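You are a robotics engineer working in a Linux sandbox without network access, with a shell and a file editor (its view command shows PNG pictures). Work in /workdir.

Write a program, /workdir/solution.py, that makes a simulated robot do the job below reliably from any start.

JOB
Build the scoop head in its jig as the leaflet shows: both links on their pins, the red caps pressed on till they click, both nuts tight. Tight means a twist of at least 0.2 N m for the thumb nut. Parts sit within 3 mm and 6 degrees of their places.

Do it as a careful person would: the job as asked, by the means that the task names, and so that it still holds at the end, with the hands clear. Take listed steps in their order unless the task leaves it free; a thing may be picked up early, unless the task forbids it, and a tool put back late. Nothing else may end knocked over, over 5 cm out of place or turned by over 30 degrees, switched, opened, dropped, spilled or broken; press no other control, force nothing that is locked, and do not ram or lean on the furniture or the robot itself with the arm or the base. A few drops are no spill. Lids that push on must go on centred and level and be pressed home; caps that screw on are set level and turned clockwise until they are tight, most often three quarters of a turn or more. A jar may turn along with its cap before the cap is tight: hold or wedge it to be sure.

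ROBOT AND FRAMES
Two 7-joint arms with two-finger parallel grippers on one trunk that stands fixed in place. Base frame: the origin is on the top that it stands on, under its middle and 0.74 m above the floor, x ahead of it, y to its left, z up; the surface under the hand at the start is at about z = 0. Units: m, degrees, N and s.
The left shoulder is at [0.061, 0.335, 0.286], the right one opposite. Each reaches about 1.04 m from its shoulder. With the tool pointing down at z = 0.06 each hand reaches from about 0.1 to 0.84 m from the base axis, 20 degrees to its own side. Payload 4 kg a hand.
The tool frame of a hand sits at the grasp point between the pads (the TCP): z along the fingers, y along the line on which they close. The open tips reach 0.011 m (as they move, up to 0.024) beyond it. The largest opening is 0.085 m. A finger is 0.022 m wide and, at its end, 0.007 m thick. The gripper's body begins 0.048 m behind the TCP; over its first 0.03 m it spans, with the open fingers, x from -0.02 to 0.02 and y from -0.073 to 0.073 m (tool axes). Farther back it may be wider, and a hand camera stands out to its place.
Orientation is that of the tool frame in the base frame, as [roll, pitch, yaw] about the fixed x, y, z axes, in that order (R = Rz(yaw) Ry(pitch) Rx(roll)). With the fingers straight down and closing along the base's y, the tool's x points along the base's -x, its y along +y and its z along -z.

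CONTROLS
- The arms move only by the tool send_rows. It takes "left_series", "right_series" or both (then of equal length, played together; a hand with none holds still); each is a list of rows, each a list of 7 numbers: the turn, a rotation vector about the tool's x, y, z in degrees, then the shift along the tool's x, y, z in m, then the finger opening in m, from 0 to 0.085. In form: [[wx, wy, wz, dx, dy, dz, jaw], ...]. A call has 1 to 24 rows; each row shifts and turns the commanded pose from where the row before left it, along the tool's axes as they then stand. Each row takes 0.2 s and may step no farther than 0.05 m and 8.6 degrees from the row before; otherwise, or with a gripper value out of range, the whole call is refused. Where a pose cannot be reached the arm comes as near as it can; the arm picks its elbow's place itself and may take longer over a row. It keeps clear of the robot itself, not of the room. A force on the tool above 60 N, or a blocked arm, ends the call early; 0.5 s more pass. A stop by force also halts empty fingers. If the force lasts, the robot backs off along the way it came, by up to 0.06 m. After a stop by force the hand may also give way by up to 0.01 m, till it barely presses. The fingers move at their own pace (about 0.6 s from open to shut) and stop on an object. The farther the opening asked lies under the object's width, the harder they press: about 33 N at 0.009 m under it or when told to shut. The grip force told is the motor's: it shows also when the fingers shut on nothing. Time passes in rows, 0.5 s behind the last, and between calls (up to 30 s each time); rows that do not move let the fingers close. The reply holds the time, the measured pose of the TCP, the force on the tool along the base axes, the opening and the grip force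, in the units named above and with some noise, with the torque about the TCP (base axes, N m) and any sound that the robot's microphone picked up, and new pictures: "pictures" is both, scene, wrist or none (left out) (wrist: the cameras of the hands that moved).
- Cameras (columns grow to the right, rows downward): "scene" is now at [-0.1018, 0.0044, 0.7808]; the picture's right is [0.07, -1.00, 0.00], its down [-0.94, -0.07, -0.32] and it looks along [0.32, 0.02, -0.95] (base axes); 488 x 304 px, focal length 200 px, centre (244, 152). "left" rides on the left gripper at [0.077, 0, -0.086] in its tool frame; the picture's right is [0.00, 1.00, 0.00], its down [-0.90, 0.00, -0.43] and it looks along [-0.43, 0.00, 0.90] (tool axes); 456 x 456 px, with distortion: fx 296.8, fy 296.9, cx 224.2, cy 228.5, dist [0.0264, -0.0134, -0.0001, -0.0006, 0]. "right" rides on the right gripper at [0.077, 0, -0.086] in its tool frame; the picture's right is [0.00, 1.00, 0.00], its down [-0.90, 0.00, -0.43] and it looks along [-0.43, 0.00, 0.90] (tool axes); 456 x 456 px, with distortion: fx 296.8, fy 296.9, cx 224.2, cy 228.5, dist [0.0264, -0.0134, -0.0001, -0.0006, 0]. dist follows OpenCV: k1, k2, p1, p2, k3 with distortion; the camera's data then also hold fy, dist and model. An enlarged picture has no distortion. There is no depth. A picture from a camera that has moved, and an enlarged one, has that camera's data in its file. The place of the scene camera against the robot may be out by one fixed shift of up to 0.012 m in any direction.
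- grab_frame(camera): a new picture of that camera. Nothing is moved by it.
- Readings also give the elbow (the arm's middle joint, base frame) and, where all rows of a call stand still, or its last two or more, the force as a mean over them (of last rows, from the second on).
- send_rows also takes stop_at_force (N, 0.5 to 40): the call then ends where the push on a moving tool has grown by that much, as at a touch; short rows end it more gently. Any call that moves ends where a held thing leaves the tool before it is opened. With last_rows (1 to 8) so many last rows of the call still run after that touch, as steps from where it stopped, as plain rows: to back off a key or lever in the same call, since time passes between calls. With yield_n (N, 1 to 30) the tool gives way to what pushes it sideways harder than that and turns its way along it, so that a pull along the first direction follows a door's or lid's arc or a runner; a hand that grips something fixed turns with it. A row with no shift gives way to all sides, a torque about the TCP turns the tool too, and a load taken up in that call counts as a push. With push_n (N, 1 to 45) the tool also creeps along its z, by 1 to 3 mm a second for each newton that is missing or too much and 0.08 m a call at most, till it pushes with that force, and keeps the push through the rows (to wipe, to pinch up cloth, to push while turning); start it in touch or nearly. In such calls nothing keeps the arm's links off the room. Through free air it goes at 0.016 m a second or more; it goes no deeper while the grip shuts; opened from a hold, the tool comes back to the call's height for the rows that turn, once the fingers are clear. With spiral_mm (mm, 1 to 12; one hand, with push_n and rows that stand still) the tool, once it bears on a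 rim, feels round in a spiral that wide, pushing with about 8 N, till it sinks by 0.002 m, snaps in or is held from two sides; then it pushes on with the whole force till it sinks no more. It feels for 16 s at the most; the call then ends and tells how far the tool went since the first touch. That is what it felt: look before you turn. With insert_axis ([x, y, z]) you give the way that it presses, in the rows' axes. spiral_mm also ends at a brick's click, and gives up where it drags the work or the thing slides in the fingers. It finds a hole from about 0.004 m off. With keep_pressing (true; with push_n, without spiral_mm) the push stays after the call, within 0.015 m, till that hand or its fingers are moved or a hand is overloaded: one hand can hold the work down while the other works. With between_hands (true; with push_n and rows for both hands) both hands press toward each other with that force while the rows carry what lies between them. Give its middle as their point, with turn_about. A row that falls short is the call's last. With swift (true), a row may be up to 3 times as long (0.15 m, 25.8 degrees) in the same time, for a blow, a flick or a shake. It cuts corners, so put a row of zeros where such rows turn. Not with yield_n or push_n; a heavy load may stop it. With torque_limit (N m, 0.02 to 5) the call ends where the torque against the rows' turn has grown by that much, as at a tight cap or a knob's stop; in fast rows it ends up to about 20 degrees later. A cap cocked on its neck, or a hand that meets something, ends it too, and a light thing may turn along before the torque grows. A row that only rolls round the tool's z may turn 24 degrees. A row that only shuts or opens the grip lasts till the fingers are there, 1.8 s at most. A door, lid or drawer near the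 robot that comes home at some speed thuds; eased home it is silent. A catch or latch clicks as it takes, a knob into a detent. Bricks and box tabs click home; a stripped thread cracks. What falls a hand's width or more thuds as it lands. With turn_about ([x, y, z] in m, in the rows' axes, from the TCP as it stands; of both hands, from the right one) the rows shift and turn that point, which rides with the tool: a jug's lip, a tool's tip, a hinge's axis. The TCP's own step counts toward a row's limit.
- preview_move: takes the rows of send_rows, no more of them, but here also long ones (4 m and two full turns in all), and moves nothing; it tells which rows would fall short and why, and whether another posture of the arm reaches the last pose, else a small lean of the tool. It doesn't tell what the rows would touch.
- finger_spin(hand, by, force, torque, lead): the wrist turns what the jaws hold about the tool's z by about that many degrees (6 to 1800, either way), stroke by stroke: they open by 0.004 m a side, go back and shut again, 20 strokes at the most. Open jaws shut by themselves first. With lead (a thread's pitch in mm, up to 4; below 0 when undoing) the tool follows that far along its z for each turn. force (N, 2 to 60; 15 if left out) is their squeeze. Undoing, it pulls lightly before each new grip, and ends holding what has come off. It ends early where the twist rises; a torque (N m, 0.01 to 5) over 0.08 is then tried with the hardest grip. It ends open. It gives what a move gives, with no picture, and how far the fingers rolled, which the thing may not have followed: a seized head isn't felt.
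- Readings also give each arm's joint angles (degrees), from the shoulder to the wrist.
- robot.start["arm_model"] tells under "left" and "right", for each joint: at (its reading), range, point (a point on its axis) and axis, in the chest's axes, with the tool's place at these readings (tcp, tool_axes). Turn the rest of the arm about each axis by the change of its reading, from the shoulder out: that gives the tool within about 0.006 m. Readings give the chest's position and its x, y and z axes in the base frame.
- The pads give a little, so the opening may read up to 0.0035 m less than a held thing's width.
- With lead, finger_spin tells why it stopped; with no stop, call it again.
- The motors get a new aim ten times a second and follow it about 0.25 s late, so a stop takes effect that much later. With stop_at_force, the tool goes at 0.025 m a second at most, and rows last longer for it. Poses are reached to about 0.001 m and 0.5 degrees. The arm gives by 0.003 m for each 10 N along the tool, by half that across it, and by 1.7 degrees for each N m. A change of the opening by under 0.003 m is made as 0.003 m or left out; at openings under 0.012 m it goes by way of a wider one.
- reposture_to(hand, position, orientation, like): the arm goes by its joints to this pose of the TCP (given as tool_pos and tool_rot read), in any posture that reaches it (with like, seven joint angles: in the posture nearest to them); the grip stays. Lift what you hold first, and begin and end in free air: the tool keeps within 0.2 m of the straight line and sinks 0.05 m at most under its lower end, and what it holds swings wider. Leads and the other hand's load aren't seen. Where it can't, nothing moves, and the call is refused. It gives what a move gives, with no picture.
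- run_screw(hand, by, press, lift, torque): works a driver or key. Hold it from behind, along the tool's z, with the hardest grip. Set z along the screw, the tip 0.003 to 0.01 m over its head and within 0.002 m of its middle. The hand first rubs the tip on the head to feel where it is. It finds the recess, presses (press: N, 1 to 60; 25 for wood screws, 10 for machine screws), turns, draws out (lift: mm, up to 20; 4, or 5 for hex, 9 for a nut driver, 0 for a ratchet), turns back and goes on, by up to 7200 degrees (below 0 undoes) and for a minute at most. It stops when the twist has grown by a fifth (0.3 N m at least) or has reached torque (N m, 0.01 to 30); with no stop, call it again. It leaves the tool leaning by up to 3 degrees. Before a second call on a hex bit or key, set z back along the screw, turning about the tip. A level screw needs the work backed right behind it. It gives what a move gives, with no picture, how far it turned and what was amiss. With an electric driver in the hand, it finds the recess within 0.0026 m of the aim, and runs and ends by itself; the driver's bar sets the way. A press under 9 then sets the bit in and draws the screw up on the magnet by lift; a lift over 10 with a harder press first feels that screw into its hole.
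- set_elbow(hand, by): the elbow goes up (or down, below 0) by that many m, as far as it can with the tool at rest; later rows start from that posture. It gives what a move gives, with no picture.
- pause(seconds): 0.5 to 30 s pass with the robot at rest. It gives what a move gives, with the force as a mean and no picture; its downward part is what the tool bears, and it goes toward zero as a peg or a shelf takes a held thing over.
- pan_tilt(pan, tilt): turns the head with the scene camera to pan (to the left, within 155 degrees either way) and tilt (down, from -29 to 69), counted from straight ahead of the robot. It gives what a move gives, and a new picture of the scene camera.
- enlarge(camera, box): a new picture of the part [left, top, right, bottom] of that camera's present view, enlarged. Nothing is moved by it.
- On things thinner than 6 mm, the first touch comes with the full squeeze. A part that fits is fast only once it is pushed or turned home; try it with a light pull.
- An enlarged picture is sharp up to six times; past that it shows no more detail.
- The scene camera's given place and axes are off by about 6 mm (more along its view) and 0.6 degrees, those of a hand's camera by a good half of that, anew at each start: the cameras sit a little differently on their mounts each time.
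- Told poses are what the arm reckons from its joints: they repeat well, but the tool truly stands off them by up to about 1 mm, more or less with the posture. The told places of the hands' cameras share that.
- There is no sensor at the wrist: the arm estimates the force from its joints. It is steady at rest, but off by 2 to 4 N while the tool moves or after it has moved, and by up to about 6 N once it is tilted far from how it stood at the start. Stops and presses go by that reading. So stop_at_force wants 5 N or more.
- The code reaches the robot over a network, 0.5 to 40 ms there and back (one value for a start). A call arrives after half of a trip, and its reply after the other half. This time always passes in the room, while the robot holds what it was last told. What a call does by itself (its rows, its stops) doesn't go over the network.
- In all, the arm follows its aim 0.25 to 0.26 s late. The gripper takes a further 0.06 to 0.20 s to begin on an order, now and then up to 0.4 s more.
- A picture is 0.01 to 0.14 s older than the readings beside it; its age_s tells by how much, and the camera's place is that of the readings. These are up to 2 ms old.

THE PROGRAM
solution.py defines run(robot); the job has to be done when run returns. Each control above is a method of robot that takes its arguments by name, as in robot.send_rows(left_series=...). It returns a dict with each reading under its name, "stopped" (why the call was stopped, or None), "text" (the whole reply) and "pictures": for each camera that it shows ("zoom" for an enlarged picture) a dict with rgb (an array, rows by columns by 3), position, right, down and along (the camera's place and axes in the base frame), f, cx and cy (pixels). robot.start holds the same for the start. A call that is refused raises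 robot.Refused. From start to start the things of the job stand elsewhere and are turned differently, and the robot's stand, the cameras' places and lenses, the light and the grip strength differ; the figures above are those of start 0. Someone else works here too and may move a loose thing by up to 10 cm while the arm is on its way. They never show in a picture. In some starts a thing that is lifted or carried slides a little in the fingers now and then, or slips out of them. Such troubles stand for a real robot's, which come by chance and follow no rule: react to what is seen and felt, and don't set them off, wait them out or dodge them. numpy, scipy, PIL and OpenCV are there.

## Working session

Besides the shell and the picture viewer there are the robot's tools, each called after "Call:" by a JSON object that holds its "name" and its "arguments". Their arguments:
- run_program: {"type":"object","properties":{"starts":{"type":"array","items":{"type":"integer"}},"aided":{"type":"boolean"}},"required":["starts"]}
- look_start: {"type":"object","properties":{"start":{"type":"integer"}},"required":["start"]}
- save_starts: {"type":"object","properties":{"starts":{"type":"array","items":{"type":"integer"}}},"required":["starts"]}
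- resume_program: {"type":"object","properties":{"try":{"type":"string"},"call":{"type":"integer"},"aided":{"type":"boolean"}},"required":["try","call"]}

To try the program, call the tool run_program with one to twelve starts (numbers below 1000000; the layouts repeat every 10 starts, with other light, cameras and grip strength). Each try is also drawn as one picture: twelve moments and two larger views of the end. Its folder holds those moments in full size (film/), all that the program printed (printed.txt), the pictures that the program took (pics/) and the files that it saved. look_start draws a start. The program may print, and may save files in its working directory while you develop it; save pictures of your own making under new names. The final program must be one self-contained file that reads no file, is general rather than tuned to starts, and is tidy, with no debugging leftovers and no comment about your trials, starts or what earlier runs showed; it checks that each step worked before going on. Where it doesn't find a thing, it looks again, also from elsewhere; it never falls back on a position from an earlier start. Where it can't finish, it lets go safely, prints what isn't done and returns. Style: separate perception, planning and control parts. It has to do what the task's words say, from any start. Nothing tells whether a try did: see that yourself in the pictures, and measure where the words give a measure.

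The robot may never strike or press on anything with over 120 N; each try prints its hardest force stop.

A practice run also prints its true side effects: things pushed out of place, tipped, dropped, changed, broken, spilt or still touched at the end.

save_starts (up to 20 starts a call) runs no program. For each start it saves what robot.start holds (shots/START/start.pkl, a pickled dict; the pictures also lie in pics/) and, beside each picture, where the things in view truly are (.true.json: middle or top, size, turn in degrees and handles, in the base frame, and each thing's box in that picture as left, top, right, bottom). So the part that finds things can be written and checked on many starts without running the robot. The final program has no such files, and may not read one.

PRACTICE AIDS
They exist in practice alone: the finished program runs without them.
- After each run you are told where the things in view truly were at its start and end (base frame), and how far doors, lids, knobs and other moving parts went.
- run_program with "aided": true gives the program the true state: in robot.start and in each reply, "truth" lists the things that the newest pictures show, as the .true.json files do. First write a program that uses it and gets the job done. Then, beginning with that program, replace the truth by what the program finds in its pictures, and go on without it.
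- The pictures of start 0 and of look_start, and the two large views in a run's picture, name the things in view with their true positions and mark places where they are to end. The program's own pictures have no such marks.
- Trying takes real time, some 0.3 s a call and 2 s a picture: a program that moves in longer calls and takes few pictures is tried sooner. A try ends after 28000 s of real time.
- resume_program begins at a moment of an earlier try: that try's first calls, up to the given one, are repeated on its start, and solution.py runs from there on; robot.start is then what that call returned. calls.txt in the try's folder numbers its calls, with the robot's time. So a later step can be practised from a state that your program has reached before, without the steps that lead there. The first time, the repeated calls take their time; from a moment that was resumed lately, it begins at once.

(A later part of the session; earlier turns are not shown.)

```bash
cd /workdir; wc -l src/*.py; cat src/50_planning.py
```

```text
   193 src/10_geometry.py
   432 src/20_models.py
   805 src/30_perception.py
    92 src/40_kinematics.py
   530 src/50_planning.py
   284 src/60_control.py
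   631 src/70_job.py
  2967 total
SAFE_LEVEL = 112.0      # above the jig and all loose things
SAFE_INSET = 200.0      # from the table's edge, so that a part that falls stays on it
WIDE_MARGIN, NARROW_MARGIN = 16.0, 5.0


class Room:
    """What one arm has to keep clear of, and by what margin."""

    def __init__(self, arm, scene, other_arm, margin, leave_out=()):
        self.arm, self.table, self.misses, self.margin = arm, scene.table, scene.misses, margin
        self.balls = np.r_[MAST + (0, 0, 0, 0.6 * margin), HEAD, other_arm + (0, 0, 0, margin)]
        self.column = arm.column + (0, 0, 0, 0.7 * margin)
        self.tall = Solids()
        if scene.leaflet:
            behind = carry(inv(scene.table.pose), carry(scene.leaflet.pose, (0, 1000, 0)))
            side = abs(behind[:2]).argmax()
            facing = turn(2, 90 * side + (0 if behind[side] > 0 else 180))
            wall = Solids.prism(rectangle(scene.table.half[side] + 5, 3000, -3000, 3000), -1000, 3000)
            self.tall = scene.leaflet.solids.grown(margin) + wall.moved(scene.table.pose @ facing)
        self.low = solids_of([thing for thing in scene.loose if thing not in leave_out] + scene.assembly())

    def clearance(self, tool, hand, elbow=None):
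        """The room to spare from tall things; `hand` is the hand with its load, as balls."""
        hand = carry_balls(tool, hand)
        body = np.r_[hand, self.arm.limb_balls(tool, elbow)[2:]]
        return min(ball_gap(body, self.balls), ball_gap(hand, self.column), lowest(tool, PALM) - self.margin,
                   float((self.tall.distance(body[:, :3]) - body[:, 3]).min()),
                   float(self.table.inset(tool[:3, 3])) + 130)

    def low_clearance(self, tool, hand):
        """The distance from the jig and the loose things."""
        hand = carry_balls(tool, hand)
        hand = hand[hand[:, 2] - hand[:, 3] < SAFE_LEVEL + 20]
        if not len(hand):
            return 50.0
        return float((self.low.distance(hand[:, :3]) - hand[:, 3]).min())

    def ease(self, tool, hand):
        """Above 0 where the arm can take this pose; the more the better."""
        slack = self.arm.slack(tool)
        return slack if slack < 0 else min(slack, self.clearance(tool, hand))

    def groping_ease(self, tool, hand):
        """The same for a hand that feels its way: at a pinch, its fingertips may brush against things."""
        allowance = (self.margin == NARROW_MARGIN) * (NARROW_MARGIN + 4)
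        return self.ease(tool, hand - np.outer(hand[:, 2] > -15, (0, 0, 0, allowance)))


def lowest(tool, balls):
    return float((carry(tool, balls[:, :3])[:, 2] - balls[:, 3]).min())


def lifted(tool, hand, level=SAFE_LEVEL):
    """The pose, raised until the hand and its load are above that level."""
    return raised(tool, max(0.0, level - lowest(tool, hand)))


def leg_poses(arm, start, end, stride):
    """Poses from one polar place to another, no more than `stride` apart."""
    probe = [arm.from_polar(polar) for polar in np.linspace(start, end, 7)]
    steps = np.array([to_step(inv(a) @ b) for a, b in zip(probe, probe[1:])])
    length = max(np.linalg.norm(steps[:, :3], axis=1).max(), 5.5 * np.linalg.norm(steps[:, 3:], axis=1).max())
    return [arm.from_polar(polar) for polar in np.linspace(start, end, math.ceil(6 * length / stride) + 1)[1:]]


class Router:
    """Finds clear ways through the air from one pose to another. Its stops are polar places."""

    def __init__(self, room, start, goal, hand, inset):
        self.room, self.hand = room, hand
        self.least_inset = min(inset, *room.table.inset([start[:3, 3], goal[:3, 3]]) - 15)
        self.start, self.goal = room.arm.to_polar(start), room.arm.to_polar(goal)
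        self.least = min(0.0, room.ease(start, hand) - 1)
        self.least_low = min(10.0, room.low_clearance(start, hand) - 1, room.low_clearance(goal, hand) - 1)
        self.verdicts = {}

    def free(self, pose):
        return (self.room.table.inset(pose[:3, 3]) >= self.least_inset and self.room.ease(pose, self.hand) >= self.least
                and self.room.low_clearance(pose, self.hand) >= self.least_low)

    def clear(self, here, there):
        key = here.tobytes(), there.tobytes()
        if key not in self.verdicts:
            poses = leg_poses(self.room.arm, here, there, 20)[::-1]
            self.verdicts[key] = (all(map(self.free, poses[::4] + poses[2::4] + poses[1::2]))
                                  and self.room.arm.smooth(poses + [self.room.arm.from_polar(here)]))
        return self.verdicts[key]

    def plain_stops(self):
        """The direct way, then ways up, round at some radius, and down."""
        a, b = self.start, self.goal
        yield [a, b]
        for height, radius, turn_first in itertools.product((0, 175, 230, 330), (None, 275, 400, 560), (0, 1)):
            up, over = a.copy(), b.copy()
            up[2] = over[2] = max(height, a[2], b[2])
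            attitude = (over if turn_first else up)[3:]
            yield [a, up, np.r_[up[0], radius or up[1], up[2], attitude],
                   np.r_[over[0], radius or over[1], up[2], attitude], over, b]

    def winding_stops(self):
        """Ways by random places, joined up from both ends."""
        random = np.random.default_rng(0)
        ends = np.array([self.start, self.goal])
        trees = [[[end]] for end in ends]
        for _ in range(250):
            blend = ends[0] + (ends[1] - ends[0]) * np.clip(random.uniform(-0.3, 1.3, 6), 0, 1)
            spot = blend + random.normal(0, 1, 6) * (12, 70, 0, 5, 5, 35) + (0, 0, random.uniform(0, 330), 0, 0, 0)
            if random.random() < 0.4:
                spot[1], spot[3:5] = random.uniform(170, 330), 0
            if abs(spot[5]) > 178 or not self.free(self.room.arm.from_polar(spot)):
                continue
            links = [next((path for path in sorted(tree, key=lambda path: np.linalg.norm(
                (path[-1] - spot) * (6, 1, 1, 5, 5, 2)) + 100 * len(path))[:3] if self.clear(path[-1], spot)), None)
                for tree in trees]
            if all(links):
                yield links[0] + [spot] + links[1][::-1]
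                return
            for tree, link in zip(trees, links):
                tree += [link + [spot]] if link else []

    def legs(self, thorough):
        if self.free(self.room.arm.from_polar(self.goal)):
            for stops in itertools.chain(self.plain_stops(), self.winding_stops() if thorough else ()):
                legs = [(here, there) for here, there in zip(stops, stops[1:]) if abs(here - there).max() > 0.01]
                if all(self.clear(*leg) for leg in legs):
                    return legs
        return None


def find_route(room, start, goal, hand, loaded, thorough=True):
    """A clear way through the air as a list of legs, each a list of poses; or None.

    A load is carried slowly and, if that can be done, well inside the table's edge.
    """
    for inset in (SAFE_INSET, 80, -np.inf) if loaded else [-np.inf]:
        legs = Router(room, start, goal, hand, inset).legs(thorough and inset < 0)
        if legs is not None:
            return [leg_poses(room.arm, *leg, 35 if loaded else 45) for leg in legs]
    return None


def way_up(room, start, hand):
    """A pose beside this one and a pose in free air above that, clear of anything overhead; or None."""
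    least = min(0.0, room.groping_ease(start, hand) - 1)
    for aside in np.concatenate([[(0, 0)]] + [circle(0, 0, reach, 12) for reach in (15, 30, 50, 80, 120)]):
        out = shift(*aside) @ start
        top = lifted(out, hand)
        slide = [shift(*aside * share) @ start for share in (0.2, 0.4, 0.6, 0.8, 1) if aside.any()]
        climb = [raised(out, by) for by in np.linspace(0, top[2, 3] - out[2, 3], 7)]
        if (room.ease(top, hand) > 0 and all(room.groping_ease(pose, hand) >= least for pose in climb + slide)
                and all(room.low_clearance(pose, hand) > 2 for pose in slide + climb * bool(slide))):
            return out, top
    return None


# ---- how to hold a part, and where to take it -------------------------------


@dataclass(eq=False)
class Hold:
    """A way to hold a part."""
    pose: np.ndarray    # of the tool, in the part's frame
    width: float
    cost: float
    rest: np.ndarray    # of the part on the table, when it is let go


LEANS = [0] + [sign * lean for lean in (15, 25, 35, 45, 55, 62) for sign in (1, -1)]
HANDOVER_PLAY, STAND_OFF = 16.0, shift(z=-70)


def pinch(point, yaw, lean, rise, width):
    """The tool's pose with a point between the pads, `rise` above their lowest corner."""
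    tip = tip_reach(width)
    x, z = 0.0, tip - rise
    if lean:
        # The middle of the level line across the pad.
        s, c = math.sin(math.radians(abs(lean))), math.cos(math.radians(lean))
        along_tip = min(2 * PAD_HALF_WIDTH, rise / s)
        x, z = np.sign(lean) * (PAD_HALF_WIDTH - along_tip / 2), tip - (2 * rise - along_tip * s) / c / 2
    return shift(*point) @ turn(2, yaw) @ turn(1, lean) @ DOWN @ shift(-x, 0, -z)


def holds(shape, grips, leans):
    """The ways to hold a part that stands upright; the tool leans about its closing axis."""
    spots = [(grip, spot) for grip in grips for spot in grip.spots]
    for (rank, (grip, spot)), lean in itertools.product(enumerate(spots), leans):
        for yaw in grip.yaws if shape.symmetry else [0]:
            pose = pinch((*spot, grip.top - 0.4 * grip.depth), yaw, lean, 0.6 * grip.depth, grip.width)
            if clear_of(shape, pose, [grip.width + (3 if grip is shape.grip else 8)]):
                cost = 4 * rank + abs(lean) / 2 + 8 * (grip is not shape.grip) + 3 * (yaw and shape in JAWS.values())
                yield Hold(pose, grip.width, cost, np.eye(4))


def clamps(shape):
    """Where the fingers can shut on a part however it lies: a point, their closing line and the width."""
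    for grip in shape.grips:
        for (x, y), side in itertools.product(grip.spots * (grip.yaws == ACROSS), (1, -1)[:1 + bool(shape.symmetry)]):
            for z in {round(grip.top - 4.5), round(grip.top / 2), round(min(grip.top / 2, 6))}:
                yield (x, y, z), (0, side, 0), grip.width
            for edge in (1, -1) * bool(shape.symmetry):
                yield (x, y + edge * (grip.width / 2 - 5), grip.top / 2), (0, 0, side), grip.top


def clear_of(shape, pose, openings):
    """Whether the hand, at this pose in a part's frame, can open that far without touching the part."""
    hand = carry_balls(pose, np.concatenate([PALM, *map(finger_balls, openings)]))
    return (shape.solids.distance(hand[:, :3]) - hand[:, 3]).min() > 0


def rest_for(part, pose, width, turning):
    """How to put down a toppled part that is held like that, and the cost of it; or None.

    If it is to be turned, it is stood up if it can be. Else a round part is laid on its side, and any other
    stays as it was.
    """
    shape = part.shape
    for tilt in ((0,) if shape.symmetry else (0, 90, -90)) * turning:
        rest = tipped(shape, turn(1, tilt))
        lean, fall = 180 - lean_of(rest @ pose), max(0.0, 0.5 - lowest(rest @ pose, finger_balls(width)))
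        if lean < 57 and lowest(rest @ pose, PALM) > 22 and fall < 7:
            return raised(rest, fall), lean ** 2 / 200 + fall + 60 * bool(tilt)
    if shape.symmetry or not turning:
        return tipped(shape, shift(*shape.centre - part.centre) @ part.pose), 60
    return None


def righting_holds(part, turning):
    """The ways to take a toppled part."""
    shape = part.shape
    floor = max(0.0, carry(part.pose, shape.corners)[:, 2].min())
    for (point, line, width), lean, depth in itertools.product(clamps(shape), LEANS, (6, 3)):
        x, y, z = part.pose[:3, :3] @ line
        if abs(z) > 0.8:
            continue
        roll = math.degrees(math.asin(z))
        frame = flat(*carry(part.pose, point), math.degrees(math.atan2(-x, y))) @ turn(0, roll)
        fingers = np.r_[finger_balls(width), finger_balls(width + 12)]
        rise = depth + min(0.0, lowest(frame @ pinch((0, 0, 0), 0, lean, depth, width), fingers) - floor - 1.5)
        pose = inv(part.pose) @ frame @ pinch((0, 0, 0), 0, lean, rise, width)
        if rise > (-1 if shape.symmetry else 1.5) and clear_of(shape, pose, (width + 3, width + HANDOVER_PLAY)):
            if ending := rest_for(part, pose, width, turning):
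                cost = (lean ** 2 + 3 * roll ** 2) / 200 + 2 * (6 - rise) + math.dist(point, shape.centre) / 10
                yield Hold(pose, width, cost + ending[1], ending[0])


def same_turns(shape):
    """The turns that leave a part as it was."""
    return [turn(2, yaw) for yaw in range(0, 360, shape.symmetry or 15)]


def landing_ease(room, tool, opening, least_gap):
    """How well the hand can come down the last few centimetres to this pose, or below 0."""
    hand = hand_balls(opening)
    ease = room.groping_ease(tool, hand)
    if ease < 0:
        return ease
    return min(ease, 15, 5 * (min(room.low_clearance(raised(tool, by), hand) for by in (0, 8, 20, 40)) - least_gap))


@dataclass(eq=False)
class Plan:
    """A part, the arm that takes it and how, and the pose that the part is to be given."""
    part: Thing
    arm: ArmModel
    spin: np.ndarray
    hold: Hold
    opening: float
    merit: float = 0.0
    goal: np.ndarray = None
    direct: bool = True     # whether the goal is the seat, or a better place to take the part from
    onward: Hold = None     # how the other hand takes the part over, if the goal is in the air

    @property
    def grasp(self):
        return self.part.pose @ self.spin @ self.hold.pose

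    @property
    def hover(self):
        """The pose above the grasp with the fingertips just clear of the part."""
        top = carry(self.part.pose, self.part.shape.corners)[:, 2].max()
        return lifted(self.grasp, finger_balls(self.opening), top + 10)

    @property
    def delivery(self):
        return self.goal @ self.hold.pose


def merit_of(room, plan):
    """How good a grasp is, or None if the hand gets to it neither from above nor from the side."""
    hand, grasp = hand_balls(plan.opening), plan.grasp
    misses = sum(much_alike(miss, grasp) for miss in room.misses)
    ease = landing_ease(room, grasp, plan.opening, 1.0)
    if ease <= 0 or misses > 2:
        return None
    overhead = room.ease(lifted(grasp, hand), hand)
    if overhead <= 0 and (room.groping_ease(plan.hover, hand) <= 0 or not way_up(room, plan.hover, hand)):
        return None
    return (min(ease, max(overhead, 0)) + 3 * min(room.ease(grasp, hand), 0) + (plan.opening - plan.hold.width) / 2
            - plan.hold.cost - 12 * misses)


def grasps(room, part, ways):
    """The plans with which this arm can take a part where it lies. Each way is a turn of the part and a hold."""
    for spin, hold in ways:
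        for play in (12, 6):
            plan = Plan(part, room.arm, spin, hold, hold.width + play)
            if (merit := merit_of(room, plan)) is not None:
                yield replace(plan, merit=merit)
                break


def varied(plans):
    """The plans by merit, without those whose grasp is much like that of a better one."""
    kept = []
    for plan in sorted(plans, key=lambda plan: -plan.merit):
        if not any(much_alike(plan.grasp, grasp) for grasp in kept):
            kept.append(plan.grasp)
            yield plan


def all_ways(part, turning=True):
    """The ways to take a part, however it lies; a toppled one is to be turned, or only to be moved."""
    shape = part.shape
    if not part.toppled:
        return list(itertools.product(same_turns(shape), holds(shape, shape.grips, LEANS)))
    level = turn(2, 0 if shape.symmetry else math.degrees(math.atan2(part.pose[2, 1], part.pose[2, 0])))
    flips = [np.eye(4), shape.half_turns[0]][:1 + shape.reversible]
    spins = [level @ spin @ flip for spin in same_turns(shape)[::2] for flip in flips]
    return [(spin, hold) for spin in spins for hold in righting_holds(Thing(shape, part.pose @ spin), turning)]


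def placings(room, shape, place, hold, play, least_gap):
    """The poses in which a held part can be put down there, each with its ease, the best first.

    A round part may be turned in any way.
    """
    hand, found = np.r_[hand_balls(hold.width + play), carry_balls(inv(hold.pose), shape.balls)], []
    for spin in same_turns(shape)[:1 if shape.symmetry else None]:
        pose = place @ spin @ hold.rest
        tool = pose @ hold.pose
        ease = room.ease(lifted(tool, hand), hand)
        if ease > 0 and (ease := min(ease, landing_ease(room, tool, hold.width + play, least_gap))) > 0:
            found.append((ease + 0.05 * room.arm.slack(tool), pose))
    return sorted(found, key=lambda item: -item[0])


def seatings(room, shape, seat):
    """The upright holds with which this arm can seat a part, each with the part's pose for it."""
    return [(replace(hold, cost=hold.cost - ease), goal) for hold in holds(shape, [shape.grip], [0])
            for ease, goal in placings(room, shape, seat, hold, 1, -0.6)[:1]]


def direct_plans(room, part, ways):
    """The ways for this arm to take a part from above and put it straight in its seat."""
    for hold, goal in [] if part.toppled else ways:
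        for plan in grasps(room, part, itertools.product(same_turns(part.shape), [hold])):
            yield replace(plan, goal=goal)


def free_poses(scene, part, near):
    """Poses on the bare table with room all round the part; those near a point and far from the edge first."""
    shape = part.shape
    own = (part.solids.distance(scene.cells + (0, 0, part.centre[2])) < 25) & (part in scene.loose)
    taken = cKDTree(scene.cells[~(scene.bare | own & scene.seen) | (scene.table.inset(scene.cells) < 40), :2])
    things = solids_of([thing for thing in scene.loose if thing is not part] + scene.assembly() + scene.backdrop())
    outline = shape.balls[::3, :3] * (1, 1, 0)
    spots = scene.cells[taken.query(scene.cells[:, :2])[0] > 38][::3]
    costs = np.hypot(*(spots - near)[:, :2].T) + 3 * np.maximum(SAFE_INSET - scene.table.inset(spots), 0)
    for spot in spots[np.argsort(costs)]:
        for yaw in range(0, shape.symmetry or 1, 30):
            pose = flat(*spot, yaw) @ shift(*-shape.centre[:2])
            points = carry(pose, outline)
            if taken.query(points[:, :2])[0].min() > 28 and things.distance(points + (0, 0, 4)).min() > 30:
                yield pose


def meetings(giver, taker, shape, hold):
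    """Upright holds by which the taker can get a part from the giver, each with a pose in the air for that."""
    def sweep(way):
        return np.concatenate([carry_balls(way.pose @ shift(z=-back), hand_balls(way.width + HANDOVER_PLAY))
                               for back in (0, 20, 40)])

    def ease(pose, onward):
        sides = [(room, pose @ way.pose @ off, hand_balls(way.width + HANDOVER_PLAY))
                 for room, way in ((giver, hold), (taker, onward)) for off in (np.eye(4), STAND_OFF)]
        slack = min(room.arm.slack(tool) for room, tool, _ in sides)
        if slack < 10:
            return slack - 10
        limbs = ball_gap(*(room.arm.limb_balls(tool) for room, tool, _ in sides[::2]))
        return min(slack, limbs - 60, *(room.clearance(tool, hand) for room, tool, hand in sides))

    x, y, _ = taker.arm.shoulder - giver.arm.shoulder
    frames = [flat(ahead, 0, 230, math.degrees(math.atan2(y, x)) + yaw) @ turn(1, pitch) @ turn(0, roll)
              for ahead, yaw, pitch, roll in itertools.product((280, 400, 520), (0, 30, -30), (0, 25, -25), ALL_ROUND)]
    grips = [grip for grip in shape.grips if grip.yaws == ACROSS]
    for onward in sorted(holds(shape, grips, LEANS[:9]), key=lambda onward: onward.cost):
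        balls = sweep(onward)
        if ball_gap(sweep(hold), balls) > 8 and (shape.solids.distance(balls[:, :3]) - balls[:, 3]).min() > 2:
            facing = np.eye(4)
            facing[:3, :3] = Rotation.align_vectors([(1, 0, 0)], [(hold.pose - onward.pose)[:3, 2]])[0].as_matrix()
            poses = [frame @ facing @ shift(*-(hold.pose + onward.pose)[:3, 3] / 2) for frame in frames]
            eases = [ease(pose, onward) for pose in poses]
            if max(eases) > 5:
                yield onward, poses[np.argmax(eases)]


def staging_plans(rooms, scene, part, handy, turning):
    """Ways to move a part to a place at which one of the arms can take it by one of its `handy` holds."""
    shape, ways = part.shape, all_ways(part, turning)
    options = [(room, plan) for room in rooms for plan in itertools.islice(varied(grasps(room, part, ways)), 4)]

    def good_place(pose):
        return any(plan.merit + plan.hold.cost > 18 for room, best in zip(rooms, handy)
                   for plan in grasps(room, Thing(shape, pose), itertools.product(same_turns(shape), best[:2])))

    def goals(room, hold):
        """Where to put the part; if it does not stand there yet, a second move has to be able to turn it there."""
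        lying = Thing(shape, tipped(shape, hold.rest))
        second = sorted(all_ways(lying) if lying.toppled else [], key=lambda way: way[1].cost)
        second = [way for way in second if lean_of(way[1].rest) < max(1, lean_of(lying.pose) - 60)][:6]
        for place in places:
            for ease, goal in placings(room, shape, place, hold, 8, 4):
                if ease > 5 and (not lying.toppled or any(
                        any(grasps(either, Thing(shape, tipped(shape, goal)), second)) for either in rooms)):
                    yield goal
                    break

    near = (2 * scene.jig.centre + part.centre) / 3
    places = list(itertools.islice(filter(good_place, free_poses(scene, part, near)), 40)) if options else []
    for room, plan in options:
        if shape.symmetry and lean_of(plan.hold.rest) > 1:
            endings = itertools.islice(meetings(room, rooms[room is rooms[0]], shape, plan.hold), 1)
        else:
            endings = ((None, goal) for goal in itertools.islice(goals(room, plan.hold), 2))
        for onward, goal in endings:
            yield replace(plan, goal=goal, direct=False, onward=onward)


def can_carry(room, plan):
    """Whether the hand gets to the part, up with it and over to the goal."""
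    hand = np.r_[hand_balls(plan.hold.width), carry_balls(inv(plan.hold.pose), plan.part.shape.balls)]
    way = way_up(room, plan.hover, hand_balls(plan.opening)) and way_up(room, raised(plan.grasp, 8), hand)
    return way is not None and find_route(room, way[-1], lifted(plan.delivery, hand), hand, False) is not None


# ---- where to look from, and where to wait ----------------------------------

def sight_line(slant):
    """A direction in the tool's frame in which the camera looks past the fingers."""
    return turn(1, -slant)[:3, 2]


def look_pose(mount, target, distance, attitude, slant):
    """The tool's pose from which the camera sees the target, `slant` away from along the tool."""
    return shift(*target) @ attitude @ shift(*-(mount[:3, 3] + distance * sight_line(slant)))


def attitudes(yaw_step, leans):
    """Attitudes of the tool, each leaning this much toward four sides."""
    for lean, yaw in itertools.product(leans, range(0, 360, yaw_step)):
        for axis, sign in itertools.product((0, 1), (1, -1)) if lean else [(0, 1)]:
            yield turn(2, yaw) @ turn(axis, sign * lean) @ DOWN


def sees(room, tool, mount, points, hand):
    """Which of the points the camera sees from there."""
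    camera = tool @ mount
    seen = carry(inv(camera), points)
    inside = (abs(seen[:, :2]).max(1) < 0.68 * seen[:, 2]) & (seen[:, 2] < 480)
    balls = np.r_[room.balls, room.column, carry_balls(tool, hand[hand[:, 2] > -80][::4] + (0, 0, 0, 4))]
    inside[inside] = ~(balls_hide(balls, camera[:3, 3], points[inside]) | room.tall.grown(4 - room.margin).hide(
        camera[:3, 3], points[inside]))
    return inside


def viewpoints(room, mount, hand, points, distance, candidates, slant=15.0):
    """Those of the candidate attitudes, as poses, from which the arm can safely look at the points."""
    for attitude in candidates:
        tool = lifted(look_pose(mount, points.mean(0), distance, attitude, slant), hand)
        if room.ease(tool, hand) > 3 and sees(room, tool, mount, points, hand).mean() > 0.8:
            yield tool


def look_attitudes(wish, points, screens, earlier):
    """Attitudes to look at some points from: near the wished one, but across the earlier lines of sight."""
    def cost(attitude):
        sight = carry(attitude, sight_line(15))
        spread = math.degrees(math.acos(min(1.0, max([0.7] + [sight @ ray / np.linalg.norm(ray) for ray in earlier]))))
        hidden = screens.hide(points.mean(0) - 225 * sight, points).mean()
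        return angle_between(wish, attitude) / (1 + len(earlier)) + 180 - lean_of(attitude) - 4 * spread + 200 * hidden

    return sorted([shift(*-wish[:3, 3]) @ wish, *attitudes(30, (0, 20, 40))], key=cost)


def spread_out(poses, count):
    """Some of the poses, with attitudes as unlike as can be."""
    chosen = poses[:1]
    while len(chosen) < min(count, len(poses)):
        chosen.append(max(poses, key=lambda pose: min(angle_between(pose, other) for other in chosen)
                          - 0.7 * (180 - lean_of(pose))))
    return chosen


def search_view(room, mount, hand, cells):
    """The pose from which this arm sees most of these cells, and which of them it sees."""
    best = None, np.zeros(len(cells), bool)
    for target in cells[::max(1, len(cells) // 14)]:
        for tool in viewpoints(room, mount, hand, target[None], 330, attitudes(60, (0, 25)), 10):
            seen = sees(room, tool, mount, cells, hand)
            seen[seen] = ~room.low.hide((tool @ mount)[:3, 3], cells[seen])
            if seen.sum() > best[1].sum():
                best = tool, seen
    return best


def waiting_poses(room, tool, hand, sweep, jig):
    """Poses that keep this arm clear of some balls, the best for staying out of the way first."""
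    arm, now = room.arm, room.arm.to_polar(tool)
    rated = []
    for bearing, (radius, height), spin in itertools.product(
            range(-160, 161, 20), ((290, 260), (290, 340), (400, 340), (210, 440)), (0, 90, -90)):
        pose = arm.from_polar([bearing, radius, height, 0, 0, spin])
        ease = room.ease(pose, hand)
        if ease > 5 and (gap := ball_gap(arm.body(pose, bulk(hand)), sweep)) > 25:
            rated.append((min(gap, 150) + min(apart(pose, jig), 520) / 3 + 3 * min(ease, 25)
                          - abs(bearing - now[0]) / 3 - abs(spin - now[5]) / 15, bearing, pose))
    rated.sort(key=lambda item: -item[0])
    return [pose for index, (_, bearing, pose) in enumerate(rated)
            if bearing not in [item[1] for item in rated[:index]]]
```

```bash
cd /workdir; cat src/60_control.py
```

```text
# =============================================================================
# Control
# =============================================================================

class Trouble(Exception):
    """Something went wrong that another try may put right."""


class GiveUp(Exception):
    """The job cannot be finished."""


def camera_pose(picture):
    pose = shift(*1000 * np.asarray(picture["position"]))
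    u, _, vt = np.linalg.svd(np.array([picture["right"], picture["down"], picture["along"]]).T)
    pose[:3, :3] = u @ vt
    return pose


class Hand:
    """One arm with its gripper and its camera."""

    AIM_STEP, AIM_TURN = 1.09, 0.5      # the arm takes its aims in steps of this size

    def __init__(self, rig, name):
        self.rig, self.name = rig, name
        start = rig.robot.start
        foot, shoulder = 1000 * (np.array(start["arm_model"][name]["point"][:2]) + start["chest position"])
        self.model = ArmModel(name, (*foot[:2], shoulder[2]))
        self.read(start)
        picture = start["pictures"][name]
        self.told_mount = self.mount = inv(self.tool) @ camera_pose(picture)
        self.lens = picture["f"], np.array([picture["cx"], picture["cy"]]), len(picture["rgb"])
        self.table_colour = None
        self.opening = WIDEST_OPENING
        self.held = None        # a Thing with its pose in the tool frame
        self.hold = None        # the way in which it was taken
        self.gripped = 0.0      # the opening that the fingers read with it
        self.calibrated = False
        self.waiting = False    # whether it stands out of the other's way

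    def read(self, reply):
        value = lambda key: np.array(reply[f"{self.name}_{key}"], float)
        self.tool = shift(*1000 * value("tool_pos"))
        self.tool[:3, :3] = Rotation.from_euler("xyz", value("tool_rot"), degrees=True).as_matrix()
        self.joints, self.elbow = value("joint angles"), 1000 * value("elbow")
        self.force, self.torque, self.width = value("force"), value("torque"), 1000 * float(value("width"))

    @property
    def outline(self):
        """The hand and its load as balls in the tool frame."""
        balls = hand_balls(min(self.width, WIDEST_OPENING))
        return np.r_[balls, carry_balls(self.held.pose, self.held.shape.balls)] if self.held else balls

    @property
    def envelope(self):
        """The outline, with the fingers also where they are about to go."""
        return self.outline if self.held else np.r_[self.outline, finger_balls(self.opening)]

    @property
    def load(self):
        return Thing(self.held.shape, self.tool @ self.held.pose)

    @property
    def body(self):
        return np.r_[self.model.column, self.model.body(self.tool, self.outline, self.elbow)]

    # ---- moving ----

    def send(self, steps, **options):
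        """Plays steps (shift, turn) in the tool's axes. Returns the reply to the last call."""
        rows = [[*map(float, step[3:]), *(float(mm) / 1000 for mm in step[:3]), self.opening / 1000]
                for step in steps]
        for first in range(0, len(rows), 24):
            reply = self.rig.call("send_rows", **{f"{self.name}_series": rows[first:first + 24]}, **options)
            if reply["stopped"]:
                break
        return reply

    def follow(self, poses, **options):
        return self.send([to_step(inv(a) @ b) for a, b in zip([self.tool] + poses, poses)], **options)

    def line(self, goal, stride=25.0, **options):
        step = to_step(inv(self.tool) @ goal)
        count = math.ceil(max(np.linalg.norm(step[:3]), 5.5 * np.linalg.norm(step[3:]), 0.01) / stride)
        return self.follow([self.tool @ from_step(step * (i + 1) / count) for i in range(count)], **options)

    def via(self, poses, stride):
        """Goes in straight lines through some poses."""
        for pose in poses:
            if abs(self.error_to(pose)).max() > 1.5:
                self.line(pose, stride)

    def error_to(self, goal):
        """The shift and the turn, about the base's axes, that are left to the goal."""
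        return np.r_[goal[:3, 3] - self.tool[:3, 3], to_step(goal @ inv(self.tool))[3:]]

    def align(self, goal):
        """Comes as close to a pose nearby as the arm's steps allow."""
        self.line(goal, 10)
        steps = np.repeat([self.AIM_STEP, self.AIM_TURN], 3)
        for _ in range(3):
            error = self.error_to(goal)
            error = np.round(error / steps) * steps * (abs(error) > 0.6 * steps)
            if not error.any():
                break
            self.line(shift(*self.tool[:3, 3] + error[:3]) @ from_step([0, 0, 0, *error[3:]])
                      @ shift(*-self.tool[:3, 3]) @ self.tool)

    def lower(self, by, force, stride=5.0):
        """Goes straight down until it meets that force. Returns whether it did."""
        return bool(self.line(raised(self.tool, -by), stride, stop_at_force=force)["stopped"])

    def feel(self, way, force):
        """Slides along a short way, given in the base frame, while pushing lightly down."""
        step = np.r_[way @ self.tool[:3, :3] / 2, 0, 0, 0]
        return self.send([step, step], push_n=force)

    def rise(self, level=SAFE_LEVEL, gently=0.0):
        if gently:
            self.line(raised(self.tool, gently), 4)
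        goal = lifted(self.tool, self.outline, level)
        if goal[2, 3] > self.tool[2, 3] + 1:
            self.line(goal, 20)

    def set_opening(self, opening):
        self.opening = float(np.clip(opening, 0, WIDEST_OPENING))
        return self.send([np.zeros(6)])

    def take(self, shape, hold, grasp):
        """Shuts the fingers on a part; `grasp` is where the tool would stand for exactly that hold."""
        opening = self.opening
        self.set_opening(0)
        if abs(self.width - hold.width + 1) > 3:
            self.set_opening(opening)
            raise Trouble(f"the fingers did not get the {shape.name}")
        x, _, z = (inv(self.tool) @ grasp)[:3, 3]
        self.held, self.hold, self.gripped = Thing(shape, shift(x, 0, z) @ inv(hold.pose)), hold, self.width

    def release(self, play):
        """Opens the fingers that much wider than the part."""
        self.set_opening(max(self.hold.width, self.width) + play)
        self.held = None

    def spin(self, torque):
        """Turns a nut clockwise for a while, or until it meets that twist, and lets go."""
        self.rig.call("finger_spin", hand=self.name, by=1800, force=15, torque=torque, lead=NUT_PITCH)
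        self.held = None
        self.set_opening(NUT.grip.width + 13)

    def wring(self, torque):
        """Turns a nut on with the hardest grip and lets go. Returns the twist at which it stands fast, or 0.

        A weak grip slips before that twist is reached; the nut's lobes then push the fingers apart.
        """
        def twist():
            self.send([np.array([0, 0, 0, 0, 0, 6])])
            return self.torque[2]

        opening, idle = self.opening, np.median([twist() for _ in range(3)])
        self.set_opening(0)
        most, widths = 0.0, [self.width]
        while most < torque and len(widths) <= 12:
            most = max(most, twist() - idle)
            widths.append(self.width)
        self.set_opening(opening)
        slipped = max(widths - np.minimum.accumulate(widths)) > 0.6
        return most if most >= torque or slipped else 0.0

    def reposture(self, goal, posture, room):
        """Goes by the joints to a pose in a given posture. Returns whether there was room for that."""
        hand = self.outline
        least = min(0.0, room.clearance(self.tool, hand, self.elbow) - 3)
        for joints in np.linspace(self.joints, posture, 9)[1:-1]:
            elbow, tool = self.model.frames(joints)
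            if room.clearance(tool, hand, elbow) < least or room.low_clearance(tool, hand) < 10:
                return False
        try:
            self.rig.call("reposture_to", hand=self.name, position=(goal[:3, 3] / 1000).tolist(),
                          orientation=Rotation.from_matrix(goal[:3, :3]).as_euler("xyz", degrees=True).tolist(),
                          like=posture.tolist())
        except Trouble:
            return False
        return True

    def tidy_posture(self, room):
        """Brings the elbow back on top, which the plans count on. Returns whether it is there."""
        posture = self.model.posture(self.tool)
        if posture is None or (math.dist(self.elbow, self.model.frames(posture)[0]) < 75 and not (
                (abs(self.joints) > 135) & (abs(self.joints) > abs(posture) + 8))[::2].any()):
            return True
        return self.reposture(self.tool, posture, room)

    def fly(self, route, room):
        """Follows a route through the air and checks that it got there. An arm that gets stuck goes back."""
        self.waiting = False
        for leg in route:
            for part in np.array_split(np.arange(len(leg)), math.ceil(len(leg) / 14)):
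                before, goal = (self.tool, self.joints), leg[part[-1]]
                reply = self.follow([leg[i] for i in part])
                self.check_load()
                error = self.error_to(goal)
                if reply["stopped"] or np.linalg.norm(error[:3]) > 8 or np.linalg.norm(error[3:]) > 3:
                    if not self.tidy_posture(room):
                        self.reposture(*before, room)
                    raise Trouble(f"the {self.name} arm fell short on its way")
                self.tidy_posture(room)

    def check_load(self):
        if self.held and self.width < 1.5:
            self.rig.dropped.append(self.load)
            self.held = None
            raise Trouble(f"the {self.rig.dropped[-1].shape.name} slipped out")
        if self.held and abs(self.width - self.gripped) > 4:
            self.gripped = self.width
            raise Trouble(f"the {self.held.shape.name} shifted in the fingers")

    # ---- looking ----

    def picture(self, target=None, half_size=0.0):
        """A view of that much round a target, or of all that the camera sees."""
        self.rig.settle()
        focal, centre, size = self.lens
        half, middle = size // 2, np.array([size // 2] * 2)
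        if target is not None:
            seen = carry(inv(self.tool @ self.mount), target)
            half = int(np.clip(focal * half_size / seen[2], size / 12, size / 2))
            middle = np.clip(centre + focal * seen[:2] / seen[2], half, size - half).astype(int)
        box = [int(edge) for edge in (*middle - half, *middle + half)]
        picture = self.rig.robot.enlarge(camera=self.name, box=box)["pictures"]["zoom"]
        self.tool[:3, :3] = (camera_pose(picture) @ inv(self.told_mount))[:3, :3]
        if target is None:
            self.table_colour = table_colour(picture["rgb"])
        opening = self.hold.width + 0.5 if self.held else min(self.width, WIDEST_OPENING)
        own = carry_balls(self.tool, hand_balls(opening) + (0, 0, 0, 1))
        others = np.r_[MAST, self.model.column, self.rig.other(self).body] + (0, 0, 0, 3)
        return View(picture["rgb"], self.tool @ self.mount, picture["f"],
                    (picture["cx"] - 0.5, picture["cy"] - 0.5), self.table_colour, np.r_[own, others])


class Rig:
    """The robot: its two hands and its head camera."""

    def __init__(self, robot):
        self.robot = robot
        self.hands = [Hand(self, "left"), Hand(self, "right")]
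        self.sounds = []
        self.dropped = []       # the parts that slipped out, each where that was noticed
        self.head_offset = np.zeros(3)
        self.at_rest = True

    def other(self, hand):
        return self.hands[hand is self.hands[0]]

    def call(self, control, **arguments):
        try:
            reply = getattr(self.robot, control)(**arguments)
        except self.robot.Refused as refusal:
            raise Trouble(f"{control} was refused: {refusal}") from refusal
        for hand in self.hands:
            hand.read(reply)
        self.at_rest = control == "pause"
        self.sounds += [line for line in reply["text"].splitlines() if line.startswith("heard")]
        return reply

    def settle(self):
        """Lets the arms come to rest, since a picture is older than the readings beside it."""
        if not self.at_rest:
            self.call("pause", seconds=0.5)

    def heard_click(self):
        return any("snap" in sound or "click" in sound for sound in self.sounds)

    def overview(self):
        """The head camera's view, put together from enlarged tiles."""
        height, width = self.robot.start["pictures"]["scene"]["rgb"].shape[:2]
        w, h = width // 4, height // 4
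        tiles = [[self.robot.enlarge(camera="scene", box=[w * i, h * j, w * i + w, h * j + h])["pictures"]["zoom"]
                  for i in range(4)] for j in range(4)]
        rgb = np.vstack([np.hstack([tile["rgb"] for tile in row]) for row in tiles])
        first = tiles[0][0]
        balls = np.concatenate([MAST] + [hand.body for hand in self.hands]) + (0, 0, 0, 8)
        return View(rgb, shift(*self.head_offset) @ camera_pose(first), first["f"],
                    (first["cx"] - 0.5, first["cy"] - 0.5), table_colour(rgb), balls)
```

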